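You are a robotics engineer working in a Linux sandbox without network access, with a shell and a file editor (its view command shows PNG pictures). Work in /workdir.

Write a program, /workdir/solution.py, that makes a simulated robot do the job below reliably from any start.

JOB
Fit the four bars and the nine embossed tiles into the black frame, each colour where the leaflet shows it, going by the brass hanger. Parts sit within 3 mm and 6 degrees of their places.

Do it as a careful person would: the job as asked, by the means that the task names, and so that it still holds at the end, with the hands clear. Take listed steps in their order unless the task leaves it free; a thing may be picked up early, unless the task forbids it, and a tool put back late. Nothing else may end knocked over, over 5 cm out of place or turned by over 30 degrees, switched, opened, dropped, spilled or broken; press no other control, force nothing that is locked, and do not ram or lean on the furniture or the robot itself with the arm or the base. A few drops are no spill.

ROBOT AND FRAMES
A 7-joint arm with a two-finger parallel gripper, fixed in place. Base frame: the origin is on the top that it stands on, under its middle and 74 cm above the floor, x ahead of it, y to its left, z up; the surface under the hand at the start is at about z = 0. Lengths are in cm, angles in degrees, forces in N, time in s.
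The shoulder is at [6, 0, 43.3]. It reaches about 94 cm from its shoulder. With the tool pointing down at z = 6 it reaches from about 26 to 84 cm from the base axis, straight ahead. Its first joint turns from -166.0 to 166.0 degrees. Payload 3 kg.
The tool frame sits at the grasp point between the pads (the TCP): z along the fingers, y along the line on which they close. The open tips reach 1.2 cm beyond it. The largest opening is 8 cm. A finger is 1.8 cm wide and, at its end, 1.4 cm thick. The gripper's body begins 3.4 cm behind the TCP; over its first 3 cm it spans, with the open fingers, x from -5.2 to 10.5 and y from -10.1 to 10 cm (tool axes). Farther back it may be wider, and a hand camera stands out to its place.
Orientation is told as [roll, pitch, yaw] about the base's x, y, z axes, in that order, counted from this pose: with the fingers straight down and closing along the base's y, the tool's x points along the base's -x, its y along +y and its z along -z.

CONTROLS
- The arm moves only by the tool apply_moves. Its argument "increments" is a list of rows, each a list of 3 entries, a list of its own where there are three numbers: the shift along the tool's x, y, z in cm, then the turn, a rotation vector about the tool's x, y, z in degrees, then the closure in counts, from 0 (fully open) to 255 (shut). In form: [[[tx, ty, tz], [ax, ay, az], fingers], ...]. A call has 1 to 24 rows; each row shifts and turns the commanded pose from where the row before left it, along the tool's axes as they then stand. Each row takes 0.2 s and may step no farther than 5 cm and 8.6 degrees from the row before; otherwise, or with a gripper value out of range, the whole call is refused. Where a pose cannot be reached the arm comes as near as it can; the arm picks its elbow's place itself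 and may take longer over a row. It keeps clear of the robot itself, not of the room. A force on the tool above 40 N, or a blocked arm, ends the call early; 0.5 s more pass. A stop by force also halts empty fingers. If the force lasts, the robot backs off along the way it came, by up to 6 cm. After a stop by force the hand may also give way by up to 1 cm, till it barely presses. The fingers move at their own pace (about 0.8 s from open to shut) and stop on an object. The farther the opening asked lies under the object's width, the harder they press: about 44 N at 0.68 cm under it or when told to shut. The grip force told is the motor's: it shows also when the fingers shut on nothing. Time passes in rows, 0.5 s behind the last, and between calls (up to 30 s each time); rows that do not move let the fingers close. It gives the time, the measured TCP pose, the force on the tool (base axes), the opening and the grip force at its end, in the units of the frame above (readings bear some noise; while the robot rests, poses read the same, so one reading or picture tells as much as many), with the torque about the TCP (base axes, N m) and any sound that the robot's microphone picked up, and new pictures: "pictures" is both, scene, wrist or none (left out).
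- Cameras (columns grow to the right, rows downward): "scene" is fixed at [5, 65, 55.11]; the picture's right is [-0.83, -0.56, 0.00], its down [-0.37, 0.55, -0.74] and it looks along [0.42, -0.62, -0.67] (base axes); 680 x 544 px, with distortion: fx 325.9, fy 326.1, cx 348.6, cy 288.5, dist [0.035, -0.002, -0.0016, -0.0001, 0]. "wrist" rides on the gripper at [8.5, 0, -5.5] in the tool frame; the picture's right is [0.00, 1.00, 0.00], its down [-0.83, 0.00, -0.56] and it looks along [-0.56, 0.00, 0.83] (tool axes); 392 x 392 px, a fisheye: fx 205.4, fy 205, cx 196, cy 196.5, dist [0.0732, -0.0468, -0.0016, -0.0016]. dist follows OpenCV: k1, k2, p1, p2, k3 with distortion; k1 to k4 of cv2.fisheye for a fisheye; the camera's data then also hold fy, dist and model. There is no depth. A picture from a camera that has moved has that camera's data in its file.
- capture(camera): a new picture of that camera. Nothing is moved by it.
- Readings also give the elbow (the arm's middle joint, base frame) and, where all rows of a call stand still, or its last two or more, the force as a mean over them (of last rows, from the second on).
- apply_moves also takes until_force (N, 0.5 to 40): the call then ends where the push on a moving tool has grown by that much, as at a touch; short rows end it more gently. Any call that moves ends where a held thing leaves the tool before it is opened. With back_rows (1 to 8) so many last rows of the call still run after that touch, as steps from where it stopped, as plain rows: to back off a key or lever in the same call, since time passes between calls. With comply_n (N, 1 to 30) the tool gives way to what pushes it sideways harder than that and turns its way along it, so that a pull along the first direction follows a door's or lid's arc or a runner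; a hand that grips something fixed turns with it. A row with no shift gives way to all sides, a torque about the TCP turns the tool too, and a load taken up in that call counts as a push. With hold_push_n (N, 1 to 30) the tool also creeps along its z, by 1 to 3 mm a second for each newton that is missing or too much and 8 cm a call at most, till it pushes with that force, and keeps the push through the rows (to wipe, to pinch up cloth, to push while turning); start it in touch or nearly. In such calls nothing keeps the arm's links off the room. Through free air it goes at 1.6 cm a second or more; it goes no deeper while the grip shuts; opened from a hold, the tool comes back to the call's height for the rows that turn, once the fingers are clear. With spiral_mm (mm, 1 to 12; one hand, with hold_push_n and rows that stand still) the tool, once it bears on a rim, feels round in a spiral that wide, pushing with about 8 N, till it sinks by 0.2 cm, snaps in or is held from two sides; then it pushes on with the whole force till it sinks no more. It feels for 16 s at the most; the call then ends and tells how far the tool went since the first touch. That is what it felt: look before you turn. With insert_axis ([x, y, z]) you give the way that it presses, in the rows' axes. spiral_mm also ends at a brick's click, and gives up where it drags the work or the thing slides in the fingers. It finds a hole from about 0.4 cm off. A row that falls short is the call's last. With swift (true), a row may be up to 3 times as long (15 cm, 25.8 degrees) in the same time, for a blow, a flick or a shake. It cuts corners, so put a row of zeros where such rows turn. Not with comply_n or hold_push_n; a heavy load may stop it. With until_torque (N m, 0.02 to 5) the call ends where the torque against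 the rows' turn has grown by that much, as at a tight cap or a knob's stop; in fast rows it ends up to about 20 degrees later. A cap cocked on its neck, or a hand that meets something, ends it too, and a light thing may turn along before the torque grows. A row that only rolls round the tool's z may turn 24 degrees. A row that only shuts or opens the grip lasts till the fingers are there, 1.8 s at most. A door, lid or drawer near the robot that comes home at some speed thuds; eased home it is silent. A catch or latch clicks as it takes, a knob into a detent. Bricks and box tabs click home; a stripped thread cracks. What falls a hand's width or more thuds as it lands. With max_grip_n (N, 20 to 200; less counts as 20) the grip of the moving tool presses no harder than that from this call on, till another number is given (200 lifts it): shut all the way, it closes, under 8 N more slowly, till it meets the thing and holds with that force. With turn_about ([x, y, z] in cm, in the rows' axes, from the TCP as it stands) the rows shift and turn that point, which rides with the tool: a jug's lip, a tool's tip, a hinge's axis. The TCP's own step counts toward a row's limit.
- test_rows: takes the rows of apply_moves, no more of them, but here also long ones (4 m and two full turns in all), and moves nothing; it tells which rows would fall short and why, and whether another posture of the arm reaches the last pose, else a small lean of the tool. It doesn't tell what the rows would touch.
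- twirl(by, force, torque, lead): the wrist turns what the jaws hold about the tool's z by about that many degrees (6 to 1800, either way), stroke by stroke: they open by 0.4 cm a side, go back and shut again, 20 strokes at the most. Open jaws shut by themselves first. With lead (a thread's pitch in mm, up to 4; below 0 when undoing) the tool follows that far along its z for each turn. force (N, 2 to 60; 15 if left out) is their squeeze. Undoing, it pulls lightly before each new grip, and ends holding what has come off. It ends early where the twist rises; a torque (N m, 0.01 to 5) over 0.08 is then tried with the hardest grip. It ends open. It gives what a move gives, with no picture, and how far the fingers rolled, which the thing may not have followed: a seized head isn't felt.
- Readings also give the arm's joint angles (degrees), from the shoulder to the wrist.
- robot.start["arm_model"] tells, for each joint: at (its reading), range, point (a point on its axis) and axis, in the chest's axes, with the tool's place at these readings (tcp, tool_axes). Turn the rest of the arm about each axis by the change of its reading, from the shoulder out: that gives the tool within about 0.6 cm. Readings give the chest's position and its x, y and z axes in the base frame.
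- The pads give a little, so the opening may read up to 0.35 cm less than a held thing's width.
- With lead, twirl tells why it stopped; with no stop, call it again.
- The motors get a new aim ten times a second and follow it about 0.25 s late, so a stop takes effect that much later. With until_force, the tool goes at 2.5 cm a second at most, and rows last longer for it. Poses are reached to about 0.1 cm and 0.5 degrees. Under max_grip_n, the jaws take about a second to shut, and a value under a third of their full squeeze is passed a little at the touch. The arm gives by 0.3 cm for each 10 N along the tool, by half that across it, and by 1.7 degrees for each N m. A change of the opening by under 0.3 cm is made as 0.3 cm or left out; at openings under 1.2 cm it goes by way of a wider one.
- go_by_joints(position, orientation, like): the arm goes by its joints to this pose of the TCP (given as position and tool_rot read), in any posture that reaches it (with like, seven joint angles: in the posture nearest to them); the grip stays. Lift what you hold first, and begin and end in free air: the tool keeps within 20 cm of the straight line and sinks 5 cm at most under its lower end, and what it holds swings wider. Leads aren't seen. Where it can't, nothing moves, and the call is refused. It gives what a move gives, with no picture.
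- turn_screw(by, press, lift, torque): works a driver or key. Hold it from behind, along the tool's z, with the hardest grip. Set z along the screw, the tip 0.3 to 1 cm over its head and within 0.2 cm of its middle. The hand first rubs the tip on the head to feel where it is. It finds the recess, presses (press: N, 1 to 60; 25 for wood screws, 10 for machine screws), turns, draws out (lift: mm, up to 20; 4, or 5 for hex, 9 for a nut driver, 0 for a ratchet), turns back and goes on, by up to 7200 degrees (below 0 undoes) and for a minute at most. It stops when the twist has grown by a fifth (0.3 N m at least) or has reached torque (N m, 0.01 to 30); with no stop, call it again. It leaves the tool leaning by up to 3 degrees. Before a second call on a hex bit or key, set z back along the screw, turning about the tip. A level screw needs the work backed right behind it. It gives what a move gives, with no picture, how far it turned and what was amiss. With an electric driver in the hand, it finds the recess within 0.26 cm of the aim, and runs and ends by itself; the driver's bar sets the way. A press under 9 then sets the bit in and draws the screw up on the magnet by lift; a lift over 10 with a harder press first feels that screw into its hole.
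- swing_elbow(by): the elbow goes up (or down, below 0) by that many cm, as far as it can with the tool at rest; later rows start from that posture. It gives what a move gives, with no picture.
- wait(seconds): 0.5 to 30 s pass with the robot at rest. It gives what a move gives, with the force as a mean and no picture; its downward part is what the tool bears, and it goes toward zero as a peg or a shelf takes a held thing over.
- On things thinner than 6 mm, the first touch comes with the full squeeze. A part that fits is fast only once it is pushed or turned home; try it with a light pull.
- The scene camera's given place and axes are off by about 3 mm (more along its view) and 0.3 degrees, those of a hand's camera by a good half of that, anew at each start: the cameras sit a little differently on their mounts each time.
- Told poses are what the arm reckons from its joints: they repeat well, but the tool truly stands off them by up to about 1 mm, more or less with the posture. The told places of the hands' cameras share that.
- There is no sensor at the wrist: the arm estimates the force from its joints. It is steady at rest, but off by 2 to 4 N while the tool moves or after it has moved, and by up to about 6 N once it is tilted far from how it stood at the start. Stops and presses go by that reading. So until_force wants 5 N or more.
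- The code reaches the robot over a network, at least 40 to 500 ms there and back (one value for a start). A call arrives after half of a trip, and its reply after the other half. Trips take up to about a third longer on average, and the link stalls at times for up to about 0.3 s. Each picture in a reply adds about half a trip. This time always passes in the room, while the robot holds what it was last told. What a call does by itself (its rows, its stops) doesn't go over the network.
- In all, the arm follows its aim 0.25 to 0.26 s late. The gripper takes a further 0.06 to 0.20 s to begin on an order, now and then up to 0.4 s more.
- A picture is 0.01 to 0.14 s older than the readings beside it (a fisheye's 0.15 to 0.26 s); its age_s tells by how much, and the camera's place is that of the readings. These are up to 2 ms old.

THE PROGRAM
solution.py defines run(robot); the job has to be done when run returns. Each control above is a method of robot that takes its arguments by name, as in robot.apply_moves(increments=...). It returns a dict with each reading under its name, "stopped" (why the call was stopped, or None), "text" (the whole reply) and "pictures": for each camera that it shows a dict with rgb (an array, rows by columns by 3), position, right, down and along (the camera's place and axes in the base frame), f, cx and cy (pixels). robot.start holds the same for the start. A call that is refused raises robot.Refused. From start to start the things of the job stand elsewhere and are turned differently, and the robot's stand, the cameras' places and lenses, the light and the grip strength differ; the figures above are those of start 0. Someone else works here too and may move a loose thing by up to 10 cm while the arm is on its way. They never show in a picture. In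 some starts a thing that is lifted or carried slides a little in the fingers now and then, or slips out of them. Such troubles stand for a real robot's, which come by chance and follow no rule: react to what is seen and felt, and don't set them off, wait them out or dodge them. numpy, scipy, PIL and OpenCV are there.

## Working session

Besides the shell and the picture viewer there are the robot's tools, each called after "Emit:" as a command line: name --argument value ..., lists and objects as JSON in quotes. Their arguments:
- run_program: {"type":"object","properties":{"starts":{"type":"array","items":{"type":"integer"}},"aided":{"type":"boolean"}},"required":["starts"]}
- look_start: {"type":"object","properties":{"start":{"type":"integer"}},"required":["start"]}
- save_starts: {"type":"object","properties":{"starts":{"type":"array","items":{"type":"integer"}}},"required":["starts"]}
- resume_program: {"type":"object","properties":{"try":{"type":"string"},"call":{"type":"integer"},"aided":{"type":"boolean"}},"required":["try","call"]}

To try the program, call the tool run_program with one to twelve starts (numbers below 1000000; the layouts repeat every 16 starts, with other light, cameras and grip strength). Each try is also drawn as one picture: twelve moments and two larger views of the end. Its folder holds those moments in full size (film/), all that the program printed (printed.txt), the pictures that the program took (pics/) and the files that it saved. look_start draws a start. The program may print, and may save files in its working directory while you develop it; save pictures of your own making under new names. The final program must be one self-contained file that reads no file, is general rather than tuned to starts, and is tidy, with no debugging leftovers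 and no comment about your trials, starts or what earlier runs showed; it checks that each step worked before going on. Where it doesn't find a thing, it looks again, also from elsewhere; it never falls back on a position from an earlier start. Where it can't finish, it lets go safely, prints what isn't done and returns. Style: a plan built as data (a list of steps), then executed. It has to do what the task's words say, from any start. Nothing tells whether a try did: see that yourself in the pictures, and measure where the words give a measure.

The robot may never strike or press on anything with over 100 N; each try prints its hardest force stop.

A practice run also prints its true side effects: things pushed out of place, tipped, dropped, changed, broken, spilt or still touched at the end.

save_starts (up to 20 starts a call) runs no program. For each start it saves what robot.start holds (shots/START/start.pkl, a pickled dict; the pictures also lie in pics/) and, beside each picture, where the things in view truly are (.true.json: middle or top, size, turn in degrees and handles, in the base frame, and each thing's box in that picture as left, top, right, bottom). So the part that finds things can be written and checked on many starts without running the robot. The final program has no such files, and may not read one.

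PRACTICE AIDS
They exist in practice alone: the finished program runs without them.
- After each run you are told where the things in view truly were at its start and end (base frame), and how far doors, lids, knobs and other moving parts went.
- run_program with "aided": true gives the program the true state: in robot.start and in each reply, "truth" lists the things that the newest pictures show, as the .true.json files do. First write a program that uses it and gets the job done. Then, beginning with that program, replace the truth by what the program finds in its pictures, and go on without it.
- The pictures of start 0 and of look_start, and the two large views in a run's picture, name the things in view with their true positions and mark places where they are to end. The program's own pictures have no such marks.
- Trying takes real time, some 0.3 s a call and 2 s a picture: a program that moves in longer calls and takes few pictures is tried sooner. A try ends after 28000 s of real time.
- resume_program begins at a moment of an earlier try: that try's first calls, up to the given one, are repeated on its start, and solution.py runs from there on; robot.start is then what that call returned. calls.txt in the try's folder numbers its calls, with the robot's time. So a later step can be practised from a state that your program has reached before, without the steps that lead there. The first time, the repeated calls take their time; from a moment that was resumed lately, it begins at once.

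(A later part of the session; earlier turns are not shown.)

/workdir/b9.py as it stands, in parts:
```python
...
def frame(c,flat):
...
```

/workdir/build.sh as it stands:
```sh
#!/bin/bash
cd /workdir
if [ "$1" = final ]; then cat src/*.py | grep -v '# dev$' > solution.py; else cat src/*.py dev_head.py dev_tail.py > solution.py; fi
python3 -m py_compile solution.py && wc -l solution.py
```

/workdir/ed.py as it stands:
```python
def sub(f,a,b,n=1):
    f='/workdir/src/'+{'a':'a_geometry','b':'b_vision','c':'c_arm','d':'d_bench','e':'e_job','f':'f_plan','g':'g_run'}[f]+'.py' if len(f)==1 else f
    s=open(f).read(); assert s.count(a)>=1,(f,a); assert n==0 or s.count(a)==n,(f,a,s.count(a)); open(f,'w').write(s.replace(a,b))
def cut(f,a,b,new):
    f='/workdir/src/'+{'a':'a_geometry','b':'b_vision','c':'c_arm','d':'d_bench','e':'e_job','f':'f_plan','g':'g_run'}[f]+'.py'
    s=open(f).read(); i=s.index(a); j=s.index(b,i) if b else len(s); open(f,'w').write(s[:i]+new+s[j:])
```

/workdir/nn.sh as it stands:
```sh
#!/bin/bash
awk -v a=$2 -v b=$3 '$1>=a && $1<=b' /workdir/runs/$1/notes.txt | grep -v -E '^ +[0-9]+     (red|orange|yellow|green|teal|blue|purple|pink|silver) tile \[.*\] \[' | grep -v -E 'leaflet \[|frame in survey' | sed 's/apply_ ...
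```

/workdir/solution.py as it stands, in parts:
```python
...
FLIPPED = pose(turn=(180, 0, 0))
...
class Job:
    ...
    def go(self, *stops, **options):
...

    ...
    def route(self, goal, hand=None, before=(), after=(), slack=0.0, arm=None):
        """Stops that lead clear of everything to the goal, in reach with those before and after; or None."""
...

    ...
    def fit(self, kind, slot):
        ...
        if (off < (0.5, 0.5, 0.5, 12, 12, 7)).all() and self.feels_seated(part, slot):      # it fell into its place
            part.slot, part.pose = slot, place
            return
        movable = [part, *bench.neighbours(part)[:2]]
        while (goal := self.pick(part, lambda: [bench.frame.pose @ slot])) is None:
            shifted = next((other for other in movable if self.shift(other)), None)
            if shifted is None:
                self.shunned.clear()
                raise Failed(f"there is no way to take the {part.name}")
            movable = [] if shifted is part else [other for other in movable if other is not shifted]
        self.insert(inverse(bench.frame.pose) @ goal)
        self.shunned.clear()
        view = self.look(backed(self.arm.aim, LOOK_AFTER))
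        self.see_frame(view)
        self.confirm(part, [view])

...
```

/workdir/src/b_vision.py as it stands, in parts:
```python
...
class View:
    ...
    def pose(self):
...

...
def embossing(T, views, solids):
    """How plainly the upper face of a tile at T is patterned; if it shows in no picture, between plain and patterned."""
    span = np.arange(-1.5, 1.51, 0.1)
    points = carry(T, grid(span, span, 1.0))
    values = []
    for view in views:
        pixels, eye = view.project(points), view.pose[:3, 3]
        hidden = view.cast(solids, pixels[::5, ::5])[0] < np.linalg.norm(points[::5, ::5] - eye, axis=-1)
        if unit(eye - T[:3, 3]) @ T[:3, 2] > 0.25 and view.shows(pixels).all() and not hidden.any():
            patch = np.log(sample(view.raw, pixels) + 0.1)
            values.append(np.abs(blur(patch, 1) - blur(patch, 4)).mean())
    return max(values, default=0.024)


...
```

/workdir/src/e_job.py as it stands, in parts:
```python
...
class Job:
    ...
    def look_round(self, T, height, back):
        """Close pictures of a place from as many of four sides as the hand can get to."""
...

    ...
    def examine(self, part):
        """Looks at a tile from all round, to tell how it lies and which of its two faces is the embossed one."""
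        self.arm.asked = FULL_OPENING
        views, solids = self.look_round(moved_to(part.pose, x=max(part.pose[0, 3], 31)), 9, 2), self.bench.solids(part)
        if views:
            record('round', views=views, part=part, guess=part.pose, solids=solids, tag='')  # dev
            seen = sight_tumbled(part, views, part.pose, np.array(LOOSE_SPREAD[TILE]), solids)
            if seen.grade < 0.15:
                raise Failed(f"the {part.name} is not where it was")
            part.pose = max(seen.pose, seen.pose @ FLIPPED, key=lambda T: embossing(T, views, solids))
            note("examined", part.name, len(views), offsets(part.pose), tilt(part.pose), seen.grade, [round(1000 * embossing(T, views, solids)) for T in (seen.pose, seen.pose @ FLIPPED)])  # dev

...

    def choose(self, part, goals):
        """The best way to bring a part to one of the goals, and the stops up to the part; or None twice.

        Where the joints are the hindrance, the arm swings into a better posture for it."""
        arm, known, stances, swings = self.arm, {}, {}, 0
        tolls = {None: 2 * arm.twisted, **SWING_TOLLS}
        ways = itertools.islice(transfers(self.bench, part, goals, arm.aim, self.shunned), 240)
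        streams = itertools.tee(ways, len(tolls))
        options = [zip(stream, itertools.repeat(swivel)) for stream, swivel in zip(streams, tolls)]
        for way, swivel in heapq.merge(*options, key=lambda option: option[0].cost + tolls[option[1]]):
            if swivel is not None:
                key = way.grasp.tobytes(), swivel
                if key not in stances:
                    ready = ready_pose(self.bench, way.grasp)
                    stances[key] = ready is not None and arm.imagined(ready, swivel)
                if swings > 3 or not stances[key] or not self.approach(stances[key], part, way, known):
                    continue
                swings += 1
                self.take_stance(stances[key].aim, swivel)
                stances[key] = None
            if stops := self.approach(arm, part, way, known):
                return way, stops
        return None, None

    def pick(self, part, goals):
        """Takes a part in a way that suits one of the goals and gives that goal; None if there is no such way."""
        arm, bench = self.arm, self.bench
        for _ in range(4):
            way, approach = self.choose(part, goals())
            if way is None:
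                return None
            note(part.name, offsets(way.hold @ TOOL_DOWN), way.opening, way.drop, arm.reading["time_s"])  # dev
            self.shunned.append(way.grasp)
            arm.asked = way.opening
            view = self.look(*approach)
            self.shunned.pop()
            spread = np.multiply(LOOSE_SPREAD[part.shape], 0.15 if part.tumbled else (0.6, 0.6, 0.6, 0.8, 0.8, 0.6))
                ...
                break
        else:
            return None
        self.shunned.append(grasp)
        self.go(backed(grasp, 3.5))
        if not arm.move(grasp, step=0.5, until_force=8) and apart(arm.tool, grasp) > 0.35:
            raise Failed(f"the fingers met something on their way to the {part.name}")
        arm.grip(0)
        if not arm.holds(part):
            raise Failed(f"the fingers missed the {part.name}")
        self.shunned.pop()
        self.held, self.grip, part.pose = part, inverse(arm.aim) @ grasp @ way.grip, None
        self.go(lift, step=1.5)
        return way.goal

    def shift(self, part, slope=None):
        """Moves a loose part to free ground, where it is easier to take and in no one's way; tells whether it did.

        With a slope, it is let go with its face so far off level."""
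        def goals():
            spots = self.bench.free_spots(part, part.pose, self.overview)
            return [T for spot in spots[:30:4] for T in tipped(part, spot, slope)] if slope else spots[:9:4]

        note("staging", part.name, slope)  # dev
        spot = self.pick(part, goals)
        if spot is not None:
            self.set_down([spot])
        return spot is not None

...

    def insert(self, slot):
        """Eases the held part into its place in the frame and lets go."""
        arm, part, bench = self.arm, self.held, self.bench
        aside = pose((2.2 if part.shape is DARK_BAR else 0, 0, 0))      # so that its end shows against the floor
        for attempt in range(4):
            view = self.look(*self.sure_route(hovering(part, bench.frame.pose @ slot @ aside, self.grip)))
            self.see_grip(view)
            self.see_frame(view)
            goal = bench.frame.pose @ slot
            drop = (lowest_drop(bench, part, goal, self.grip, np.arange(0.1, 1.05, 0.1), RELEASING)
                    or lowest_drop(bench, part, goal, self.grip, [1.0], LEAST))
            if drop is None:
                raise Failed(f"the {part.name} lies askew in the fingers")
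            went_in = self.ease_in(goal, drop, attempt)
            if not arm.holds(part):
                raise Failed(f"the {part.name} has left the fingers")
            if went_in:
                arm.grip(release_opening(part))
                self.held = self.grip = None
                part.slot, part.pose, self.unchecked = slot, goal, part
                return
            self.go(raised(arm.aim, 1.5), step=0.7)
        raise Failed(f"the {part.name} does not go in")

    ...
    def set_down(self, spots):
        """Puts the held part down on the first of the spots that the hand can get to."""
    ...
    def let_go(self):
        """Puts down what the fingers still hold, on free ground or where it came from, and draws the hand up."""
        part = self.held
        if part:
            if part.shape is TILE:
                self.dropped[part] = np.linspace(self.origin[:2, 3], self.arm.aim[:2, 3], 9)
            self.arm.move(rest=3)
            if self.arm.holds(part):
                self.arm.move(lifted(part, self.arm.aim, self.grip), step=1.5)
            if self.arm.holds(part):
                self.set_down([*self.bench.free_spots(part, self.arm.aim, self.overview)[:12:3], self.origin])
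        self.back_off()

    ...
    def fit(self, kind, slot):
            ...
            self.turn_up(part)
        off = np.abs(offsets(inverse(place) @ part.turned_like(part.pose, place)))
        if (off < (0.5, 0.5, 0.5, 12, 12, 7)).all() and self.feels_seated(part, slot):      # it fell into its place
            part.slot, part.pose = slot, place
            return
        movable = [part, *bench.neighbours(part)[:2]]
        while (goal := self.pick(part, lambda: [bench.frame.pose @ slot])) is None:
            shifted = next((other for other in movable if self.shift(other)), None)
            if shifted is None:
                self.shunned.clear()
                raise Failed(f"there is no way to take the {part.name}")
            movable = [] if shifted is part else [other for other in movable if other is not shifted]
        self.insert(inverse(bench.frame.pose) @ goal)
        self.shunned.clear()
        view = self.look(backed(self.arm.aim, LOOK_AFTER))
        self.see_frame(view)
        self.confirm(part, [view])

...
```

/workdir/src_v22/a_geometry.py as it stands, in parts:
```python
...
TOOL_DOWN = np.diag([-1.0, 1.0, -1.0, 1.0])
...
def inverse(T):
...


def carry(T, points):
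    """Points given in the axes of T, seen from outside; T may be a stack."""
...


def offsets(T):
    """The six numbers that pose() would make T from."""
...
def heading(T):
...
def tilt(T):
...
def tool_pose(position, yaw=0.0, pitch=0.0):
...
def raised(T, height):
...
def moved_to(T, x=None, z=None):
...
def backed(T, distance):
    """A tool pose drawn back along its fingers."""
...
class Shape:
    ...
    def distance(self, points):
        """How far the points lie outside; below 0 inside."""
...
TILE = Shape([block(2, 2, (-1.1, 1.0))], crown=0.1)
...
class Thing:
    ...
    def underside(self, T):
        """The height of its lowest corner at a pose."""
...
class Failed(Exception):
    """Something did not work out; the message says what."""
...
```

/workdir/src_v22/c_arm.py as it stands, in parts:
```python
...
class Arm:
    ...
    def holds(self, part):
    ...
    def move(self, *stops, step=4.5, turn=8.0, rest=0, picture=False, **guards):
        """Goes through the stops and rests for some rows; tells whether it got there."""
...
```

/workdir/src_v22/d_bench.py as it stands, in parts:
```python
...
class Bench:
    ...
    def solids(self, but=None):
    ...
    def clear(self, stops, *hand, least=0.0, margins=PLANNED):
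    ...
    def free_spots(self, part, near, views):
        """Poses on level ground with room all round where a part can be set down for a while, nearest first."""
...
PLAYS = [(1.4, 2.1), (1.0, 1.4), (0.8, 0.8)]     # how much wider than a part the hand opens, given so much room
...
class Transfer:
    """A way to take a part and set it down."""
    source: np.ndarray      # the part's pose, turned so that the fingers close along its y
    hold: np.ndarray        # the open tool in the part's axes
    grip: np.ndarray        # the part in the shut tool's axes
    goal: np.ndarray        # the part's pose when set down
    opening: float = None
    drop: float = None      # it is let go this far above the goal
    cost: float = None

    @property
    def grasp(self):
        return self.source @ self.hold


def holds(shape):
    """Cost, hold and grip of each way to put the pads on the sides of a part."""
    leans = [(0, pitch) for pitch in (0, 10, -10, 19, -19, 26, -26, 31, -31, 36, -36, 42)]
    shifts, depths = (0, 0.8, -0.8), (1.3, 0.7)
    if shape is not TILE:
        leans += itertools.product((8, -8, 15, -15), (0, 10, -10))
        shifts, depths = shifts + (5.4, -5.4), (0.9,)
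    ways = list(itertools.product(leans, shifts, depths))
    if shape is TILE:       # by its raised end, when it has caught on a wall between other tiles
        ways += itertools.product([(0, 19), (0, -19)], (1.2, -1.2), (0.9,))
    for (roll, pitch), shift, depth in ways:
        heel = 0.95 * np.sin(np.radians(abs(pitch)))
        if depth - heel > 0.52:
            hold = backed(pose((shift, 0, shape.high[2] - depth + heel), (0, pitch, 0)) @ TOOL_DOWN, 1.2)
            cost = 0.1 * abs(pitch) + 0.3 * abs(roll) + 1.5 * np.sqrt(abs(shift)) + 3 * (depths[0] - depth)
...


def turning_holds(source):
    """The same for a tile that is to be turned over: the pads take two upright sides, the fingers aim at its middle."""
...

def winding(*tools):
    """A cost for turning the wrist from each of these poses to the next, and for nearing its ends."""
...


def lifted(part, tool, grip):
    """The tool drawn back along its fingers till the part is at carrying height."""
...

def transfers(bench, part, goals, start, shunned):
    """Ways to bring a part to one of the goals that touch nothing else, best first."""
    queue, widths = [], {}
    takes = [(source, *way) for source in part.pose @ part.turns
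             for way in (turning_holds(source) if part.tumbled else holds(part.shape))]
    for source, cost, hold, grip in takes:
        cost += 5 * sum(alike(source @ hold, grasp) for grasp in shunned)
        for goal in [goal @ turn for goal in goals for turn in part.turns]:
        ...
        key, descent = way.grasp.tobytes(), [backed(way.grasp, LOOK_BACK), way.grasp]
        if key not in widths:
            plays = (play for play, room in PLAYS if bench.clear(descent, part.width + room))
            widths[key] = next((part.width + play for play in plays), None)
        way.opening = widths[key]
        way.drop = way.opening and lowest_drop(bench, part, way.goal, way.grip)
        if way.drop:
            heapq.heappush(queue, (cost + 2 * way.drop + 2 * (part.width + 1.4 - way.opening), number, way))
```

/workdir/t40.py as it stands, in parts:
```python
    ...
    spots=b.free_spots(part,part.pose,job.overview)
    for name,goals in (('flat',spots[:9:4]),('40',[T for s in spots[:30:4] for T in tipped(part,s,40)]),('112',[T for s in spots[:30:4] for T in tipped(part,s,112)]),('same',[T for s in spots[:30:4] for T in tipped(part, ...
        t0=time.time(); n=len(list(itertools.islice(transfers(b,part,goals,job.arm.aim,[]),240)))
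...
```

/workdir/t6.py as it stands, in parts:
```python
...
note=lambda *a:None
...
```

```bash
cd /workdir && cat > /tmp/e3.py <<'E'
from ed import *
cut('d','def holds(shape):','def winding(','''def square_takes(part):
    """Cost, source, hold and grip of each way to put the pads on the sides of a part that lies face up."""
    shape, leans = part.shape, [(0, pitch) for pitch in (0, 10, -10, 19, -19, 26, -26, 31, -31, 36, -36, 42)]
    shifts, depths = (0, 0.8, -0.8), (1.3, 0.7)
    if shape is not TILE:
        leans += itertools.product((8, -8, 15, -15), (0, 10, -10))
        shifts, depths = shifts + (5.4, -5.4), (0.9,)
    ways = list(itertools.product(leans, shifts, depths))
    if shape is TILE:       # by its raised end, when it has caught on a wall between other tiles
        ways += itertools.product([(0, 19), (0, -19)], (1.2, -1.2), (0.9,))
    for source, ((roll, pitch), shift, depth) in itertools.product(part.pose @ part.turns, ways):
        heel = 0.95 * np.sin(np.radians(abs(pitch)))
        if depth - heel > 0.52:
            hold = backed(pose((shift, 0, shape.high[2] - depth + heel), (0, pitch, 0)) @ TOOL_DOWN, 1.2)
            cost = 0.1 * abs(pitch) + 0.3 * abs(roll) + 1.5 * np.sqrt(abs(shift)) + 3 * (depths[0] - depth)
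            yield cost, source, pose((0, 0, 0.012 * abs(roll)), (roll, 0, 0)) @ hold, inverse(hold)


def turning_takes(part):
    """The same for a tile that is to be turned over: the pads take two upright sides, the fingers aim at its middle."""
    for source, pitch, short in itertools.product(part.pose @ part.turns, (26, -26, 15, -15, 0, 34, 42), (0, 0.8)):
        upright = np.degrees(np.arctan2(source[2, 0], source[2, 2]))
        hold = backed(pose(turn=(0, upright + pitch, 0)) @ TOOL_DOWN, 1.2 + short)
        if abs(source[2, 1]) < 0.4 and TILE.distance(carry(hold, np.array([[0, 0, 1.2]])))[0] < -0.6:
            yield 0.1 * abs(abs(pitch) - 26) + short, source, hold, inverse(hold)


def rough_takes(part):
    """The same for a tile that no other take suits: the fingers close across it from any side, square to it or not."""
    top = carry(part.pose, TILE.corners)[:, 2].max()
    for yaw, pitch, depth in itertools.product(range(0, 360, 15), (0, 19, -19, 31, -31, 42), (1.2, 1.8)):
        hold = inverse(part.pose) @ backed(tool_pose((*part.pose[:2, 3], top - depth), heading(part.pose) + yaw, pitch), 1.2)
        skew = np.degrees(np.arccos(min(np.abs(hold[:3, 1]).max(), 1)))
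        yield 0.2 * skew + 0.05 * abs(pitch) - depth, part.pose, hold, inverse(hold)


def touching(part, spot, attitude):
    """The poses, one to each side, in which a part that is turned like the attitude touches down on a spot."""
    poses = [spot @ turn @ pose(turn=offsets(attitude)[3:]) for turn in part.turns]
    return [raised(T, part.underside(spot) - part.underside(T)) for T in poses]


''')
sub('d','''def transfers(bench, part, goals, start, shunned):''','''def transfers(bench, part, takes, goals, start, shunned):''')
sub('d','''    takes = [(source, *way) for source in part.pose @ part.turns
             for way in (turning_holds(source) if part.tumbled else holds(part.shape))]
    for source, cost, hold, grip in takes:
''','''    for cost, source, hold, grip in takes(part):
''')
sub('d','''        if key not in widths:
            plays = (play for play, room in PLAYS if bench.clear(descent, part.width + room))
            widths[key] = next((part.width + play for play in plays), None)
        way.opening = widths[key]
''','''        width = np.ptp(carry(way.grip, part.shape.corners)[:, 1])
        if key not in openings:
            openings[key] = next((width + play for play, room in PLAYS if bench.clear(descent, width + room)), None)
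        way.opening = openings[key]
''')
sub('d','queue, widths = [], {}','queue, openings = [], {}')
sub('d','2 * (part.width + 1.4 - way.opening)','2 * (width + 1.4 - way.opening)')
sub('d','''    source: np.ndarray      # the part's pose, turned so that the fingers close along its y''','''    source: np.ndarray      # the part's pose''')
sub('e','def choose(self, part, goals):','def choose(self, part, takes, goals):')
sub('e','transfers(self.bench, part, goals, arm.aim','transfers(self.bench, part, takes, goals, arm.aim')
sub('e','def pick(self, part, goals):','def pick(self, part, goals, takes=square_takes):')
sub('e','self.choose(part, goals())','self.choose(part, takes, goals())')
sub('e','''        if not arm.holds(part):
            raise Failed(f"the fingers missed''','''        if not (arm.opening > 1.5 if takes is rough_takes else arm.holds(part)):
            raise Failed(f"the fingers missed''')
cut('e','    def shift(self','    def insert(self','''    def shift(self, part, takes=square_takes, attitude=None):
        """Moves a loose part to free ground, where it is easier to take and in no one's way; tells whether it did.

        With an attitude, it is let go turned like that instead of flat."""
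        def goals():
            spots = self.bench.free_spots(part, part.pose, self.overview)[:16:4]
            return spots[:3] if attitude is None else [T for spot in spots for T in touching(part, spot, attitude)]

        note("staging", part.name, takes.__name__)  # dev
        spot = self.pick(part, goals, takes)
        if spot is not None:
            self.set_down([spot])
        return spot is not None

    def free(self, part):
        """Gets a tile out of a tight place, with no care for how it comes to lie; tells whether it did."""
        if part.shape is not TILE or not self.shift(part, rough_takes, part.pose):
            return False
        self.dropped[part] = [part.pose[:2, 3]]
        return True

    def turn_up(self, part):
        """Lays a tile that has tumbled face up again: it is let go so far tipped that it rolls on to the next face."""
        for _ in range(5):
            self.examine(part)
            if not part.tumbled:
                del self.dropped[part]
                return
            slope = 40 if tilt(part.pose) < 135 else 112
            if not (self.shift(part, turning_takes, pose(turn=(0, slope, 0))) or self.free(part)):
                break
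        raise Failed(f"the {part.name} can't be turned face up")

''')
sub('e','''            if shifted is None:
                self.shunned.clear()
''','''            if shifted is None:
                self.shunned.clear()
                self.free(part)
''')
sub('e','''            if self.arm.holds(part):
                self.arm.move(lifted(part, self.arm.aim, self.grip), step=1.5)
            if self.arm.holds(part):
''','''            if self.arm.opening > 0.5:
                self.arm.move(lifted(part, self.arm.aim, self.grip), step=1.5)
            if self.arm.opening > 0.5:
''')
sub('b','return max(values, default=0.024)','return max(values, default=0.024 + 0.012 * abs(T[2, 2]))')
sub('e','''        views, solids = self.look_round(moved_to(part.pose, x=max(part.pose[0, 3], 31)), 9, 2), self.bench.solids(part)
        if views:
''','''        place, solids = moved_to(part.pose, x=max(part.pose[0, 3], 31)), self.bench.solids(part)
        views = self.look_round(place, 9, 2)
        if len(views) < 3:
            views += self.look_round(pose((3, 0, 0)) @ place, 12, 0)
        if views:
''')
sub('t40.py','''    for name,goals in (''','''    for name,takes,att in (('40',turning_takes,pose(turn=(0,40,0))),('rough',rough_takes,part.pose)):
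        goals=[T for s in spots[:16:4] for T in touching(part,s,att)]; t0=time.time()
        way,_=job.choose(part,takes,goals); print('   ',name,len(spots),way and (offsets(way.grasp@TOOL_DOWN),way.opening,way.cost,tilt(way.goal@inverse(way.grip)@TOOL_DOWN)),f'{time.time()-t0:.0f}s')
    continue
    for name,goals in (''')
E
python3 /tmp/e3.py && OMP_NUM_THREADS=1 python3 t40.py; grep -n "holds(\|choose(\|transfers(" t6.py
```

```text
022_start8 431 green [  26.4     3.06    2.82   36.67   28.15 -101.94] 40.02770622785987
    40 86 (array([ 26.56,   3.56,   3.9 , -16.11,  22.72,  72.15]), np.float64(5.0), np.float64(1.4973113907638056), np.float64(26.023775652342906)) 1s
    rough 86 (array([ 26.58,   3.65,   4.8 , -19.67,  26.67,  70.94]), np.float64(5.430444339046723), np.float64(0.6892848914654429), np.float64(30.999999999999975)) 5s
022_start8 559 silver [  19.55    9.48    1.91 -154.97  -91.57   -0.  ] 179.99979353324113
    40 81 None 0s
    rough 81 (array([ 20.15,   9.33,   2.84,  44.51,  -5.4 , 160.52]), np.float64(6.298986995681588), np.float64(3.5392581934584286), np.float64(31.000000000000007)) 10s
022_start8 854 orange [ 41.33  24.04   2.01  62.55  73.08 -62.53] 89.82947157615044
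    40 139 None 0s
    rough 139 (array([41.33, 24.04,  3.42, -0.  , -0.  ,  8.09]), np.float64(3.678080504890988), np.float64(-0.5801492117357984), np.float64(1.4787793334710982e-06)) 3s
022_start3 601 silver [ 31.2   26.73   3.2  -11.09 -37.5   26.98] 38.726529678472446
    40 89 None 0s
    rough 89 (array([  31.2 ,   26.73,    5.18,    0.  ,   -0.  , -160.38]), np.float64(6.577935129371982), np.float64(2.114625005831878), np.float64(0.0)) 4s
31:        R.sw=0; w,ap=j.choose(p,[b.frame.pose@slot])
34:            w,ap=j.choose(p,spots)
35:            out.append(f'{kind[:3]} NONE {p.pose[:2,3]} '+(f'staged {offsets(w.hold@TOOL_DOWN)}' if w else f'NOT STAGED {len(spots)} ways {sum(1 for _ in transfers(b,p,spots,j.arm.aim,[]))}'))
```

```bash
cd /workdir && cat > /tmp/e4.py <<'E'
from ed import *
sub('e','''            spots = self.bench.free_spots(part, part.pose, self.overview)[:16:4]
            return spots[:3] if attitude is None else [T for spot in spots for T in touching(part, spot, attitude)]
''','''            spots = self.bench.free_spots(part, part.pose, self.overview)
            if attitude is None:
                return spots[:9:4]
            return [T for spot in spots[:29:7] for T in touching(part, spot, attitude)]
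''')
sub('e','''raise Failed(f"there is no way to take the {part.name}")''','''raise Failed(f"the {part.name} could not be taken where it lay")''')
sub('t6.py','j.choose(p,','j.choose(p,square_takes,',2)
sub('t6.py','transfers(b,p,spots','transfers(b,p,square_takes,spots')
E
python3 /tmp/e4.py && cat > dev_toss.py <<'E'


# dev: tiles are tossed before they are fitted
_insert, _done, _rng = Job.insert, set(), np.random.default_rng()
def _toss_insert(self, slot):
    part = self.held
    if part.shape is TILE and part.kind not in _done and (part.kind == 'silver' or _rng.random() < 0.7):
        _done.add(part.kind); where = _rng.choice(3)
        for _ in range(60):
            T = self.bench.frame.pose
            at = [T[:2, 3] + _rng.normal(0, 5, 2), self.origin[:2, 3] + _rng.normal(0, 2, 2), (_rng.uniform(21, 27), _rng.uniform(-12, 20))][where if _ < 40 else 0]
            stops = self.route(tool_pose((*at, _rng.uniform(6.5, 8)), _rng.uniform(-150, 200), _rng.uniform(-44, 44)), slack=0.5)
            if stops and tilt(stops[-1] @ self.grip) > 25 * (_ < 30):
                self.go(*stops); note('DROP', part.name, offsets(stops[-1] @ self.grip)); self.arm.grip(part.width + 1.5); self.arm.grip(0)
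                raise Failed('dropped on purpose')
    return _insert(self, slot)
Job.insert = _toss_insert
E
./build.sh && cat dev_toss.py >> solution.py && python3 -m py_compile solution.py
cat > ev2.sh <<'E'
#!/bin/bash
for r in "$@"; do echo == $r; grep -E 'DROP|FLIPPED|Trouble|examined|staging|CRASH|force on' /workdir/runs/$r/notes.txt | grep -v 'on purpose' | sed -E 's/  */ /g; s/Trouble at .fit the [a-z ]*.: /! /; s/ tile//; s/examined ([a-z]*) ([0-9]) \[ ?([-0-9.]*) ([-0-9.]*) ([-0-9.]*) [^]]*\]/ex \1 \2 (\3 \4 \5)/; s/DROP ([a-z]*) \[ ?([-0-9.]*) ([-0-9.]*) .*/DROP \1 \2 \3/; s/force on the tool changed.*/touch/' | uniq -f1 | cut -c1-80 | head -${N:-70} | tr '\n' ';'; echo; done
E
chmod +x ev2.sh
```

```text
1813 solution.py
```

Emit:
run_program --starts '[3,8,1,6]' --aided true

```text
start 3: the program ran to its end; ended at 1299 s after 587 calls; force stops 0; side effects: none; picture: runs/023_start3/film.png
truly, at the start (base frame, cm): tile frame middle [29.1, 26.2, 0.9], turned -90.0 degrees; dark bar middle [17.3, 46.2, 1.4], turned -89.0 degrees; dark bar middle [29.3, 50.8, 1.4], turned 77.0 degrees; pale bar middle [25.3, 51.7, 1.4], turned -98.0 degrees; pale bar middle [41.4, 54.1, 1.4], turned -57.0 degrees; purple embossed tile middle [31.2, -2.1, 1.9], turned -134.0 degrees; orange embossed tile middle [39.4, -9.7, 1.9], turned 90.0 degrees; teal embossed tile middle [20.7, -0.6, 1.9], turned -87.0 degrees; green embossed tile middle [23.5, -14.9, 1.8], turned 76.0 degrees; silver embossed tile middle [37.4, 10.3, 1.9], turned -34.0 degrees; pink embossed tile middle [20.4, 7.0, 1.9], turned -87.0 degrees; red embossed tile middle [38.9, 1.6, 1.9], turned 118.0 degrees; blue embossed tile middle [28.3, 9.6, 1.9], turned 140.0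 degrees; yellow embossed tile middle [31.8, -12.8, 1.9], turned 143.0 degrees; tile panel leaflet middle [55.2, 21.8, 13.3], turned -89.0 degrees; inked tile board middle [29.4, -1.2, 0.4], turned -87.0 degrees
truly, at the end (base frame, cm): tile frame middle [30.0, 26.2, 0.9], turned -91.0 degrees; dark bar middle [32.1, 26.2, 1.2], turned -91.0 degrees; dark bar middle [26.7, 26.3, 1.2], turned 89.0 degrees; pale bar middle [29.4, 28.9, 1.2], turned 179.0 degrees; pale bar middle [29.3, 23.5, 1.2], turned -1.0 degrees; purple embossed tile middle [28.0, -4.7, 2.8], turned -179.0 degrees; orange embossed tile middle [39.4, -9.9, 1.9], turned 90.0 degrees; teal embossed tile middle [20.7, -0.7, 1.9], turned -88.0 degrees; green embossed tile middle [29.4, 31.5, 1.7], turned 89.0 degrees; silver embossed tile middle [29.3, 26.1, 1.7], turned -91.0 degrees; pink embossed tile middle [29.2, 20.7, 1.7], turned -91.0 degrees; red embossed tile middle [34.8, 31.6, 1.7], turned -91.0 degrees; blue embossed tile middle [34.7, 26.0, 1.7], turned 179.0 degrees; yellow embossed tile middle [34.6, 20.7, 1.7], turned -1.0 degrees; inked tile board middle [29.4, -1.4, 0.4], turned -88.0 degrees; tile panel leaflet middle [55.2, 21.8, 13.3], turned -89.0 degrees
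132.  60. -61. 174.  63.  39. -94.]
 582 Trouble at 'clear the hand': no clear way for the hand
 583     not unfolded [132.  60. -61. 174.  63.  39. -94.]
 583 Trouble at 'clear the hand': no clear way for the hand
 584     not unfolded [132.  60. -61. 174.  63.  39. -94.]
 584 Trouble at 'clear the hand': no clear way for the hand
 585     not unfolded [132.  60. -61. 174.  63.  39. -94.]
 585 Trouble at 'clear the hand': no clear way for the hand
 586     not unfolded [132.  60. -61. 174.  63.  39. -94.]
 586 Trouble at 'clear the hand': no clear way for the hand
 587     not unfolded [132.  60. -61. 174.  63.  39. -94.]
 587 Trouble at 'clear the hand': no clear way for the hand
 587 Not done: fit the first dark bar, fit the second dark bar, fit the first pale bar, fit the second pale bar, fit the red tile, fit the yellow tile
 587 Not in the frame: orange tile, teal tile, purple tile

start 8: the program ran to its end; ended at 1458 s after 678 calls; force stops 1, the hardest at 40 N; side effects: none; picture: runs/023_start8/film.png
truly, at the start (base frame, cm): tile frame middle [33.0, 35.3, 0.9], turned -89.0 degrees; dark bar middle [13.4, 55.9, 1.1], turned 54.0 degrees; dark bar middle [30.5, 62.4, 1.4], turned -93.0 degrees; pale bar middle [25.5, 62.7, 1.4], turned -93.0 degrees; pale bar middle [35.9, 54.6, 1.4], turned 97.0 degrees; purple embossed tile middle [28.4, 7.0, 1.9], turned -89.0 degrees; orange embossed tile middle [43.0, -6.0, 1.8], turned -109.0 degrees; teal embossed tile middle [20.8, 6.9, 1.9], turned -89.0 degrees; green embossed tile middle [20.9, -0.7, 1.9], turned -89.0 degrees; silver embossed tile middle [36.4, 13.3, 1.9], turned -175.0 degrees; pink embossed tile middle [20.7, 14.5, 1.9], turned -89.0 degrees; red embossed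 tile middle [37.8, 7.0, 1.9], turned 146.0 degrees; blue embossed tile middle [33.6, 20.2, 1.6], turned 90.0 degrees; yellow embossed tile middle [34.9, -4.9, 1.9], turned -50.0 degrees; tile panel leaflet middle [58.1, 36.3, 13.3], turned -90.0 degrees; inked tile board middle [29.4, 6.0, 0.4], turned -89.0 degrees
truly, at the end (base frame, cm): tile frame middle [33.3, 35.1, 0.9], turned -89.0 degrees; dark bar middle [30.0, 35.1, 1.2], turned 91.0 degrees; dark bar middle [35.3, 35.2, 1.2], turned -89.0 degrees; pale bar middle [32.7, 32.4, 1.2], turned -179.0 degrees; pale bar middle [32.6, 37.8, 1.2], turned 1.0 degrees; purple embossed tile middle [27.2, 40.3, 1.7], turned -90.0 degrees; orange embossed tile middle [27.2, 34.9, 1.7], turned -89.0 degrees; teal embossed tile middle [27.3, 29.5, 1.7], turned 91.0 degrees; green embossed tile middle [32.5, 40.5, 1.7], turned 91.0 degrees; silver embossed tile middle [32.7, 35.1, 1.7], turned 91.0 degrees; pink embossed tile middle [32.7, 29.7, 1.7], turned 91.0 degrees; red embossed tile middle [37.9, 40.6, 1.7], turned -89.0 degrees; blue embossed tile middle [38.0, 35.1, 1.7], turned 91.0 degrees; yellow embossed tile middle [38.1, 29.8, 1.7], turned -88.0 degrees; tile panel leaflet middle [58.1, 36.3, 13.3], turned -90.0 degrees; frame bar board middle [29.1, 63.5, 0.4], turned -93.0 degrees
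180.] [  63.   42.    0.   98.    0.   39. -117.]
 477 Trouble at 'fit the silver tile': dropped on purpose
 486     unfolded 0 0 [ 38.  18.  19.   0.  -0. -20.] [ 28.   3.   1. 162.   0.  15.  49.]
 497     unfolded 0 0 [ 36.  39.  16.  -1.   1. 174.] [  53.   21.   -1.  138.   -1.   21. -120.]
 533 Trouble at 'fit the purple tile': dropped on purpose
 536     unfolded 0 0 [ 38.   8.  19.  -0.   0. 155.] [   7.   -2.    6.  168.   -0.   14. -142.]
 552     unfolded 0 0 [ 38.  10.  19.  -0.  -0. 105.] [ 19.  -1.  -2. 168.  -0.  13. -88.]
 596 Trouble at 'fit the teal tile': dropped on purpose
 641       press teal tile 0.03
 643     unfolded 0 0 [ 36.  -6.  16.  22.  11. 157.] [  -3.    6.   -6.  161.  -14.   30. -156.]
 675       press purple tile 0.04
 678     unfolded 0 0 [38. 40. 19.  0.  0.  2.] [ 51.  19.   0. 134.   0.  27.  50.]
 678 All four bars and nine tiles sit in the frame.

start 1: the program ran to its end; ended at 1487 s after 640 calls; force stops 0; side effects: none; picture: runs/023_start1/film.png
truly, at the start (base frame, cm): tile frame middle [30.5, 23.4, 0.9], turned -89.0 degrees; dark bar middle [17.7, 49.9, 1.4], turned -50.0 degrees; dark bar middle [31.7, 51.9, 1.4], turned -94.0 degrees; pale bar middle [26.7, 52.2, 1.4], turned -94.0 degrees; pale bar middle [41.0, 43.1, 1.4], turned -74.0 degrees; purple embossed tile middle [26.5, -1.8, 1.9], turned -99.0 degrees; orange embossed tile middle [35.2, -6.3, 1.9], turned 160.0 degrees; teal embossed tile middle [19.0, -0.6, 1.9], turned -99.0 degrees; green embossed tile middle [17.8, -8.1, 1.9], turned -99.0 degrees; silver embossed tile middle [38.8, 7.3, 1.9], turned -28.0 degrees; pink embossed tile middle [20.3, 6.9, 1.9], turned -99.0 degrees; red embossed tile middle [40.8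, -0.4, 1.9], turned 133.0 degrees; blue embossed tile middle [27.8, 5.7, 1.9], turned -99.0 degrees; yellow embossed tile middle [25.8, -14.5, 1.9], turned -118.0 degrees; tile panel leaflet middle [55.9, 28.1, 13.3], turned -89.0 degrees; inked tile board middle [27.4, -2.9, 0.4], turned -99.0 degrees
truly, at the end (base frame, cm): tile frame middle [29.0, 24.2, 0.9], turned -88.0 degrees; dark bar middle [25.7, 24.1, 1.2], turned -88.0 degrees; dark bar middle [31.1, 24.2, 1.2], turned -88.0 degrees; pale bar middle [28.4, 21.4, 1.2], turned -178.0 degrees; pale bar middle [28.3, 26.9, 1.2], turned -178.0 degrees; purple embossed tile middle [22.8, 29.3, 1.7], turned -88.0 degrees; orange embossed tile middle [22.9, 24.0, 1.7], turned -88.0 degrees; teal embossed tile middle [23.1, 18.5, 1.7], turned 91.0 degrees; green embossed tile middle [28.1, 29.5, 1.7], turned -88.0 degrees; silver embossed tile middle [28.3, 24.1, 1.7], turned 2.0 degrees; pink embossed tile middle [28.6, 18.7, 1.7], turned -87.0 degrees; red embossed tile middle [33.5, 29.7, 1.7], turned -178.0 degrees; blue embossed tile middle [33.8, 24.2, 1.7], turned -178.0 degrees; yellow embossed tile middle [33.9, 18.9, 1.7], turned -88.0 degrees; tile panel leaflet middle [55.9, 28.1, 13.3], turned -89.0 degrees; inked tile board middle [27.4, -2.9, 0.4], turned -99.0 degrees
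the silver tile could not be taken where it lay
 475     staging teal tile square_takes
 476     unfolded 0 0 [ 36.  -1.  16.  46.  -3. 165.] [  -6.   11.    3.  152.    4.   48. -176.]
 508 Trouble at 'fit the teal tile': dropped on purpose
 519     unfolded 0 0 [ 38.  55.  19.  -0.  -0. -20.] [ 59.  34.   0. 107.  -1.  38.  80.]
 528     unfolded 0 0 [ 36.  18.  16.  16.  -1. 172.] [  21.    8.    8.  159.   14.   22. -156.]
 574 Trouble at 'fit the orange tile': dropped on purpose
 592     unfolded 0 0 [38. 18. 19.  0.  0. 43.] [ 28.   3.   1. 162.   0.  16. -14.]
 597     unfolded 0 0 [ 36.  19.  16.  -1.   0. 132.] [ 32.   8.  -0. 163.  -4.   8. -95.]
 622       press orange tile 0.06
 633       press red tile 0.08
 637       press yellow tile 0.06
 640     unfolded 0 0 [38. 19. 19.  0.  0.  2.] [ 33.   3.  -2. 161.   1.  16.  28.]
 640 All four bars and nine tiles sit in the frame.

start 6: the program ran to its end; ended at 1939 s after 851 calls; force stops 0; side effects: none; picture: runs/023_start6/film.png
truly, at the start (base frame, cm): tile frame middle [35.0, 31.9, 0.9], turned -91.0 degrees; dark bar middle [14.6, 52.7, 1.1], turned -123.0 degrees; dark bar middle [32.0, 58.2, 1.4], turned -104.0 degrees; pale bar middle [26.3, 60.6, 1.4], turned -90.0 degrees; pale bar middle [38.7, 54.4, 1.4], turned -99.0 degrees; purple embossed tile middle [29.5, 6.7, 1.9], turned 6.0 degrees; orange embossed tile middle [42.4, -5.4, 1.6], turned 74.0 degrees; teal embossed tile middle [20.3, 8.7, 1.9], turned -94.0 degrees; green embossed tile middle [19.8, 1.1, 1.9], turned -94.0 degrees; silver embossed tile middle [35.9, 15.4, 1.9], turned -94.0 degrees; pink embossed tile middle [22.4, 15.7, 1.9], turned -25.0 degrees; red embossed tile middle [36.1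, 6.1, 1.9], turned 148.0 degrees; blue embossed tile middle [28.4, 15.8, 1.9], turned -94.0 degrees; yellow embossed tile middle [27.4, 0.7, 1.9], turned -94.0 degrees; tile panel leaflet middle [56.8, 42.5, 13.3], turned -91.0 degrees; inked tile board middle [28.8, 7.2, 0.4], turned -94.0 degrees
truly, at the end (base frame, cm): tile frame middle [34.6, 31.7, 0.9], turned -91.0 degrees; dark bar middle [31.3, 31.7, 1.2], turned -91.0 degrees; dark bar middle [36.7, 31.7, 1.2], turned -90.0 degrees; pale bar middle [34.0, 29.0, 1.2], turned 179.0 degrees; pale bar middle [34.0, 34.4, 1.2], turned 179.0 degrees; purple embossed tile middle [28.7, 37.1, 1.7], turned 89.0 degrees; orange embossed tile middle [28.5, 31.7, 1.7], turned 89.0 degrees; teal embossed tile middle [28.5, 26.3, 1.7], turned 89.0 degrees; green embossed tile middle [34.0, 37.1, 1.7], turned -91.0 degrees; silver embossed tile middle [34.0, 31.7, 1.7], turned -1.0 degrees; pink embossed tile middle [22.3, -19.3, 1.1], turned 119.0 degrees; red embossed tile middle [39.3, 37.1, 1.7], turned 0.0 degrees; blue embossed tile middle [39.3, 31.6, 1.7], turned -1.0 degrees; yellow embossed tile middle [39.2, 26.2, 1.7], turned -90.0 degrees; tile panel leaflet middle [56.8, 42.5, 13.3], turned -91.0 degrees; frame bar board middle [29.8, 61.6, 0.4], turned -90.0 degrees
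k tile': the pink tile could not be taken where it lay
 804     staging pink tile square_takes
 804     staging pink tile rough_takes
 804 Trouble at 'fit the pink tile': the pink tile could not be taken where it lay
 813     staging pink tile square_takes
 813     staging pink tile rough_takes
 813 Trouble at 'fit the pink tile': the pink tile could not be taken where it lay
 822     staging pink tile square_takes
 822     staging pink tile rough_takes
 822 Trouble at 'fit the pink tile': the pink tile could not be taken where it lay
 831     staging pink tile square_takes
 831     staging pink tile rough_takes
 831 Trouble at 'fit the pink tile': the pink tile could not be taken where it lay
 848       press purple tile 0.02
 851     unfolded 0 0 [ 38.  37.  19.   0.   0. 179.] [  48.   17.    1.  139.   -1.   25. -129.]
 851 Not done: fit the pink tile
 851 Not in the frame: pink tile
```

```bash
cd /workdir && N=36 ./ev2.sh 023_start3 023_start8 023_start1 023_start6; n=$(grep -n 'no clear way' runs/023_start3/notes.txt | head -1 | awk '{print $2}'); ./nn.sh 023_start3 $((n-32)) $((n+1)) 170; grep -n -B3 -A3 'hardest' runs/023_start8/notes.txt | cut -c1-200 | head -30
```

```text
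== 023_start3
 126 DROP red 27.5 28.46; 150 ex red 4 (30.98 25.25 2.98) 179.29 0.72 [13, 36]; 150 staging red turning_takes; 162 ## 162 apply_moves stopped in row 12: the touch; 175 ex red 4 (35.05 44.64 2.79) 89.77 0.66 [8, 57]; 175 staging red turning_takes; 189 ## 189 apply_moves stopped in row 12: the touch; 200 ex red 4 (31.12 52.58 1.93) 0.0 0.78 [88, 36]; 240 DROP yellow 31.34 -13.13; 264 ex yellow 3 (28.07 -10.02 1.91) 0.0 0.53 [85, 36]; 351 DROP pink 23.2 9.53; 375 ex pink 3 (22.86 9.92 1.9) 0.0 0.61 [118, 36]; 413 DROP silver 36.57 19.95; 436 ex silver 4 (36.73 13.9 2.) 90.1 0.53 [8, 57]; 436 staging silver turning_takes; 462 ex silver 3 (26.11 9.07 1.9) 0.0 0.44 [71, 36]; 499 DROP purple 33.09 0.16; 532 ex purple 6 (27.32 6.36 1.92) 180.0 0.66 [17, 36]; 532 staging purple turning_takes; 545 ## 545 apply_moves stopped in row 12: the touch; 553 staging purple turning_takes; 553 staging purple rough_takes; 553 ! the purple can't be turned face up; 554 ! no clear way for the hand; 570 Trouble at 'check the panel': no clear way for the hand; 576 ! no clear way for the hand; 582 Trouble at 'clear the hand': no clear way for the hand;
== 023_start8
 82 ## 82 apply_moves stopped in row 5: the touch; 124 DROP red 34.84 5.53; 147 ex red 4 (34.08 4.08 1.92) 0.0 0.69 [64, 36]; 184 DROP yellow 34.83 -4.55; 216 ex yellow 6 (30.97 -6.44 1.9) 0.0 0.55 [77, 36]; 275 DROP green 29.19 36.92; 299 ex green 4 (26.73 39.27 2.97) 0.81 0.66 [80, 36]; 336 DROP pink 25.41 13.29; 359 ex pink 4 (18.2 17.93 1.9) 180.0 0.57 [33, 36]; 359 staging pink turning_takes; 359 staging pink rough_takes; 366 ## 366 apply_moves stopped in row 7: the force on the tool passed its limit; 372 ## 372 apply_moves stopped in row 12: the touch; 383 ex pink 4 (31.34 56.09 1.92) 180.0 0.61 [6, 36]; 383 staging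 pink turning_takes; 396 ## 396 apply_moves stopped in row 12: the touch; 408 ex pink 4 (25.15 69.9 2.8) 89.53 0.54 [80, 5]; 408 staging pink turning_takes; 420 ## 420 apply_moves stopped in row 12: the touch; 433 ex pink 4 (25.32 59.84 1.9) 0.0 0.5 [115, 36]; 473 DROP silver 32.63 38.85; 496 ex silver 4 (31.56 38.84 3.94) 0.83 0.62 [58, 36]; 529 DROP purple 26.39 7.98; 554 ex purple 4 (26.11 11.64 1.92) 0.0 0.65 [68, 36]; 592 DROP teal 29.62 38.93; 616 ex teal 4 (27.47 38.7 3.98) 0.27 0.67 [87, 36]; 641 ## 641 apply_moves stopped in row 23: the touch; 675 ## 675 apply_moves stopped in row 23: the touch;
== 023_start1
 156 ## 156 apply_moves stopped in row 24: the touch; 169 DROP blue 28.14 7.78; 191 ex blue 3 (24.37 8.52 2.83) 90.49 0.62 [11, 24]; 191 staging blue turning_takes; 191 staging blue rough_takes; 204 ## 204 apply_moves stopped in row 12: the touch; 217 ex blue 4 (32. 48.08 2.83) 90.82 0.67 [11, 51]; 217 staging blue turning_takes; 229 ## 229 apply_moves stopped in row 12: the touch; 242 ex blue 4 (38.76 54.11 1.94) 0.0 0.7 [63, 36]; 277 DROP green 31.51 29.2; 309 ex green 4 (30.39 30.18 3.1) 36.11 0.55 [67, 34]; 368 DROP silver 23.57 14.41; 394 ex silver 4 (22.13 13.12 2.54) 38.31 0.22 [46, 33]; 394 staging silver square_takes; 394 staging silver rough_takes; 409 ! the silver could not be taken where it lay; 428 ex silver 4 (28.32 -13.11 1.9) 0.0 0.34 [51, 36]; 475 staging teal square_takes; 488 ## 488 apply_moves stopped in row 12: the touch; 504 DROP teal 22.56 17.24; 527 ex teal 4 (21.43 17.57 2.94) 0.22 0.65 [81, 36]; 570 DROP orange 31.33 21.26; 596 ex orange 4 (29.06 19.31 3.97) 0.72 0.6 [50, 36]; 622 ## 622 apply_moves stopped in row 23: the touch; 633 ## 633 apply_moves stopped in row 24: the touch; 637 ## 637 apply_moves stopped in row 23: the touch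;
== 023_start6
 58 ## 58 apply_moves stopped in row 5: the touch; 61 ## 61 apply_moves stopped in row 3: the touch; 118 ## 118 apply_moves stopped in row 6: the touch; 137 DROP red 42.13 33.23; 160 ex red 3 (42.02 32.8 2.96) 1.24 0.65 [70, 36]; 196 staging yellow square_takes; 208 ## 208 apply_moves stopped in row 12: the touch; 247 DROP blue 26.36 4.21; 281 ex blue 6 (24.11 4.02 2.78) 89.99 0.63 [13, 53]; 281 staging blue turning_takes; 281 staging blue rough_takes; 294 ## 294 apply_moves stopped in row 12: the touch; 306 ex blue 4 (35.98 0.52 2.79) 89.57 0.7 [65, 14]; 306 staging blue turning_takes; 334 ex blue 4 (30.56 56.49 1.91) 0.0 0.73 [74, 36]; 393 DROP pink 24.54 -7.74; 418 ex pink 1 (22.16 -19.27 1.1) 0.0 0.66 [36, 36]; 418 staging pink square_takes; 418 staging pink rough_takes; 418 ! the pink could not be taken where it lay; 427 staging pink square_takes; 427 staging pink rough_takes; 427 ! the pink could not be taken where it lay; 436 staging pink square_takes; 436 staging pink rough_takes; 436 ! the pink could not be taken where it lay; 445 staging pink square_takes; 445 staging pink rough_takes; 445 ! the pink could not be taken where it lay; 454 staging pink square_takes; 454 staging pink rough_takes; 454 ! the pink could not be taken where it lay; 476 DROP silver 38.18 15.96; 499 ex silver 4 (38.87 13.78 1.91) 0.0 0.45 [69, 36]; 534 DROP purple 36.55 34.28; 559 ex purple 4 (39.1 37.13 3.96) 0.21 0.48 [66, 36];
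 532 examined purple tile 6 [ 27.32 6.36 1.92 176.68 34.39 0. ] 180.0 0.66 [17, 36]
 532 staging purple tile turning_takes
 534 purple tile [ 0.53 0. -1.08 0. 154. 0. ] 5.4 0.05 1162.3
 535 seen [-0.02 -0.06 0.01 -0.25 0.04 0. ] 179.74 0.81 [ -58. 34. 30. 170. -33. 1. -108.]
 544 set down [ 28. -5.5 6.27 85.15 -85.15 57.43]
 545 ## 545 touch 12
 551 not unfolded [107. 45. -49. 173. 39. 16. -75.]
 553 not unfolded [133. 60. -61. 174. 63. 39. -94.]
 553 not unfolded [133. 60. -61. 174. 63. 39. -94.]
 553 not unfolded [133. 60. -61. 174. 63. 39. -94.]
 553 not unfolded [133. 60. -61. 174. 63. 39. -94.]
 553 not unfolded [133. 60. -61. 174. 63. 39. -94.]
 553 not unfolded [133. 60. -61. 174. 63. 39. -94.]
 553 not unfolded [133. 60. -61. 174. 63. 39. -94.]
 553 staging purple tile turning_takes
 553 not unfolded [133. 60. -61. 174. 63. 39. -94.]
 553 not unfolded [133. 60. -61. 174. 63. 39. -94.]
 553 not unfolded [133. 60. -61. 174. 63. 39. -94.]
 553 not unfolded [133. 60. -61. 174. 63. 39. -94.]
 553 not unfolded [133. 60. -61. 174. 63. 39. -94.]
 553 not unfolded [133. 60. -61. 174. 63. 39. -94.]
 553 not unfolded [133. 60. -61. 174. 63. 39. -94.]
 553 not unfolded [133. 60. -61. 174. 63. 39. -94.]
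 553 not unfolded [133. 60. -61. 174. 63. 39. -94.]
 553 not unfolded [133. 60. -61. 174. 63. 39. -94.]
 553 not unfolded [133. 60. -61. 174. 63. 39. -94.]
 553 not unfolded [133. 60. -61. 174. 63. 39. -94.]
 553 staging purple tile rough_takes
 553 not unfolded [133. 60. -61. 174. 63. 39. -94.]
 553 not unfolded [133. 60. -61. 174. 63. 39. -94.]
 553 not unfolded [133. 60. -61. 174. 63. 39. -94.]
 553 not unfolded [133. 60. -61. 174. 63. 39. -94.]
 553 not unfolded [133. 60. -61. 174. 63. 39. -94.]
 553 not unfolded [133. 60. -61. 174. 63. 39. -94.]
 553 not unfolded [133. 60. -61. 174. 63. 39. -94.]
 553 not unfolded [133. 60. -61. 174. 63. 39. -94.]
 553 not unfolded [133. 60. -61. 174. 63. 39. -94.]
 553 not unfolded [133. 60. -61. 174. 63. 39. -94.]
 553 not unfolded [133. 60. -61. 174. 63. 39. -94.]
 553 not unfolded [133. 60. -61. 174. 63. 39. -94.]
 553 Trouble at 'fit the purple tile': the purple tile can't be turned face up
 554 not unfolded [132. 60. -61. 174. 63. 39. -94.]
 554 Trouble at 'fit the purple tile': no clear way for the hand
 555 not unfolded [132. 60. -61. 174. 63. 39. -94.]
 555 Trouble at 'fit the purple tile': no clear way for the hand
```

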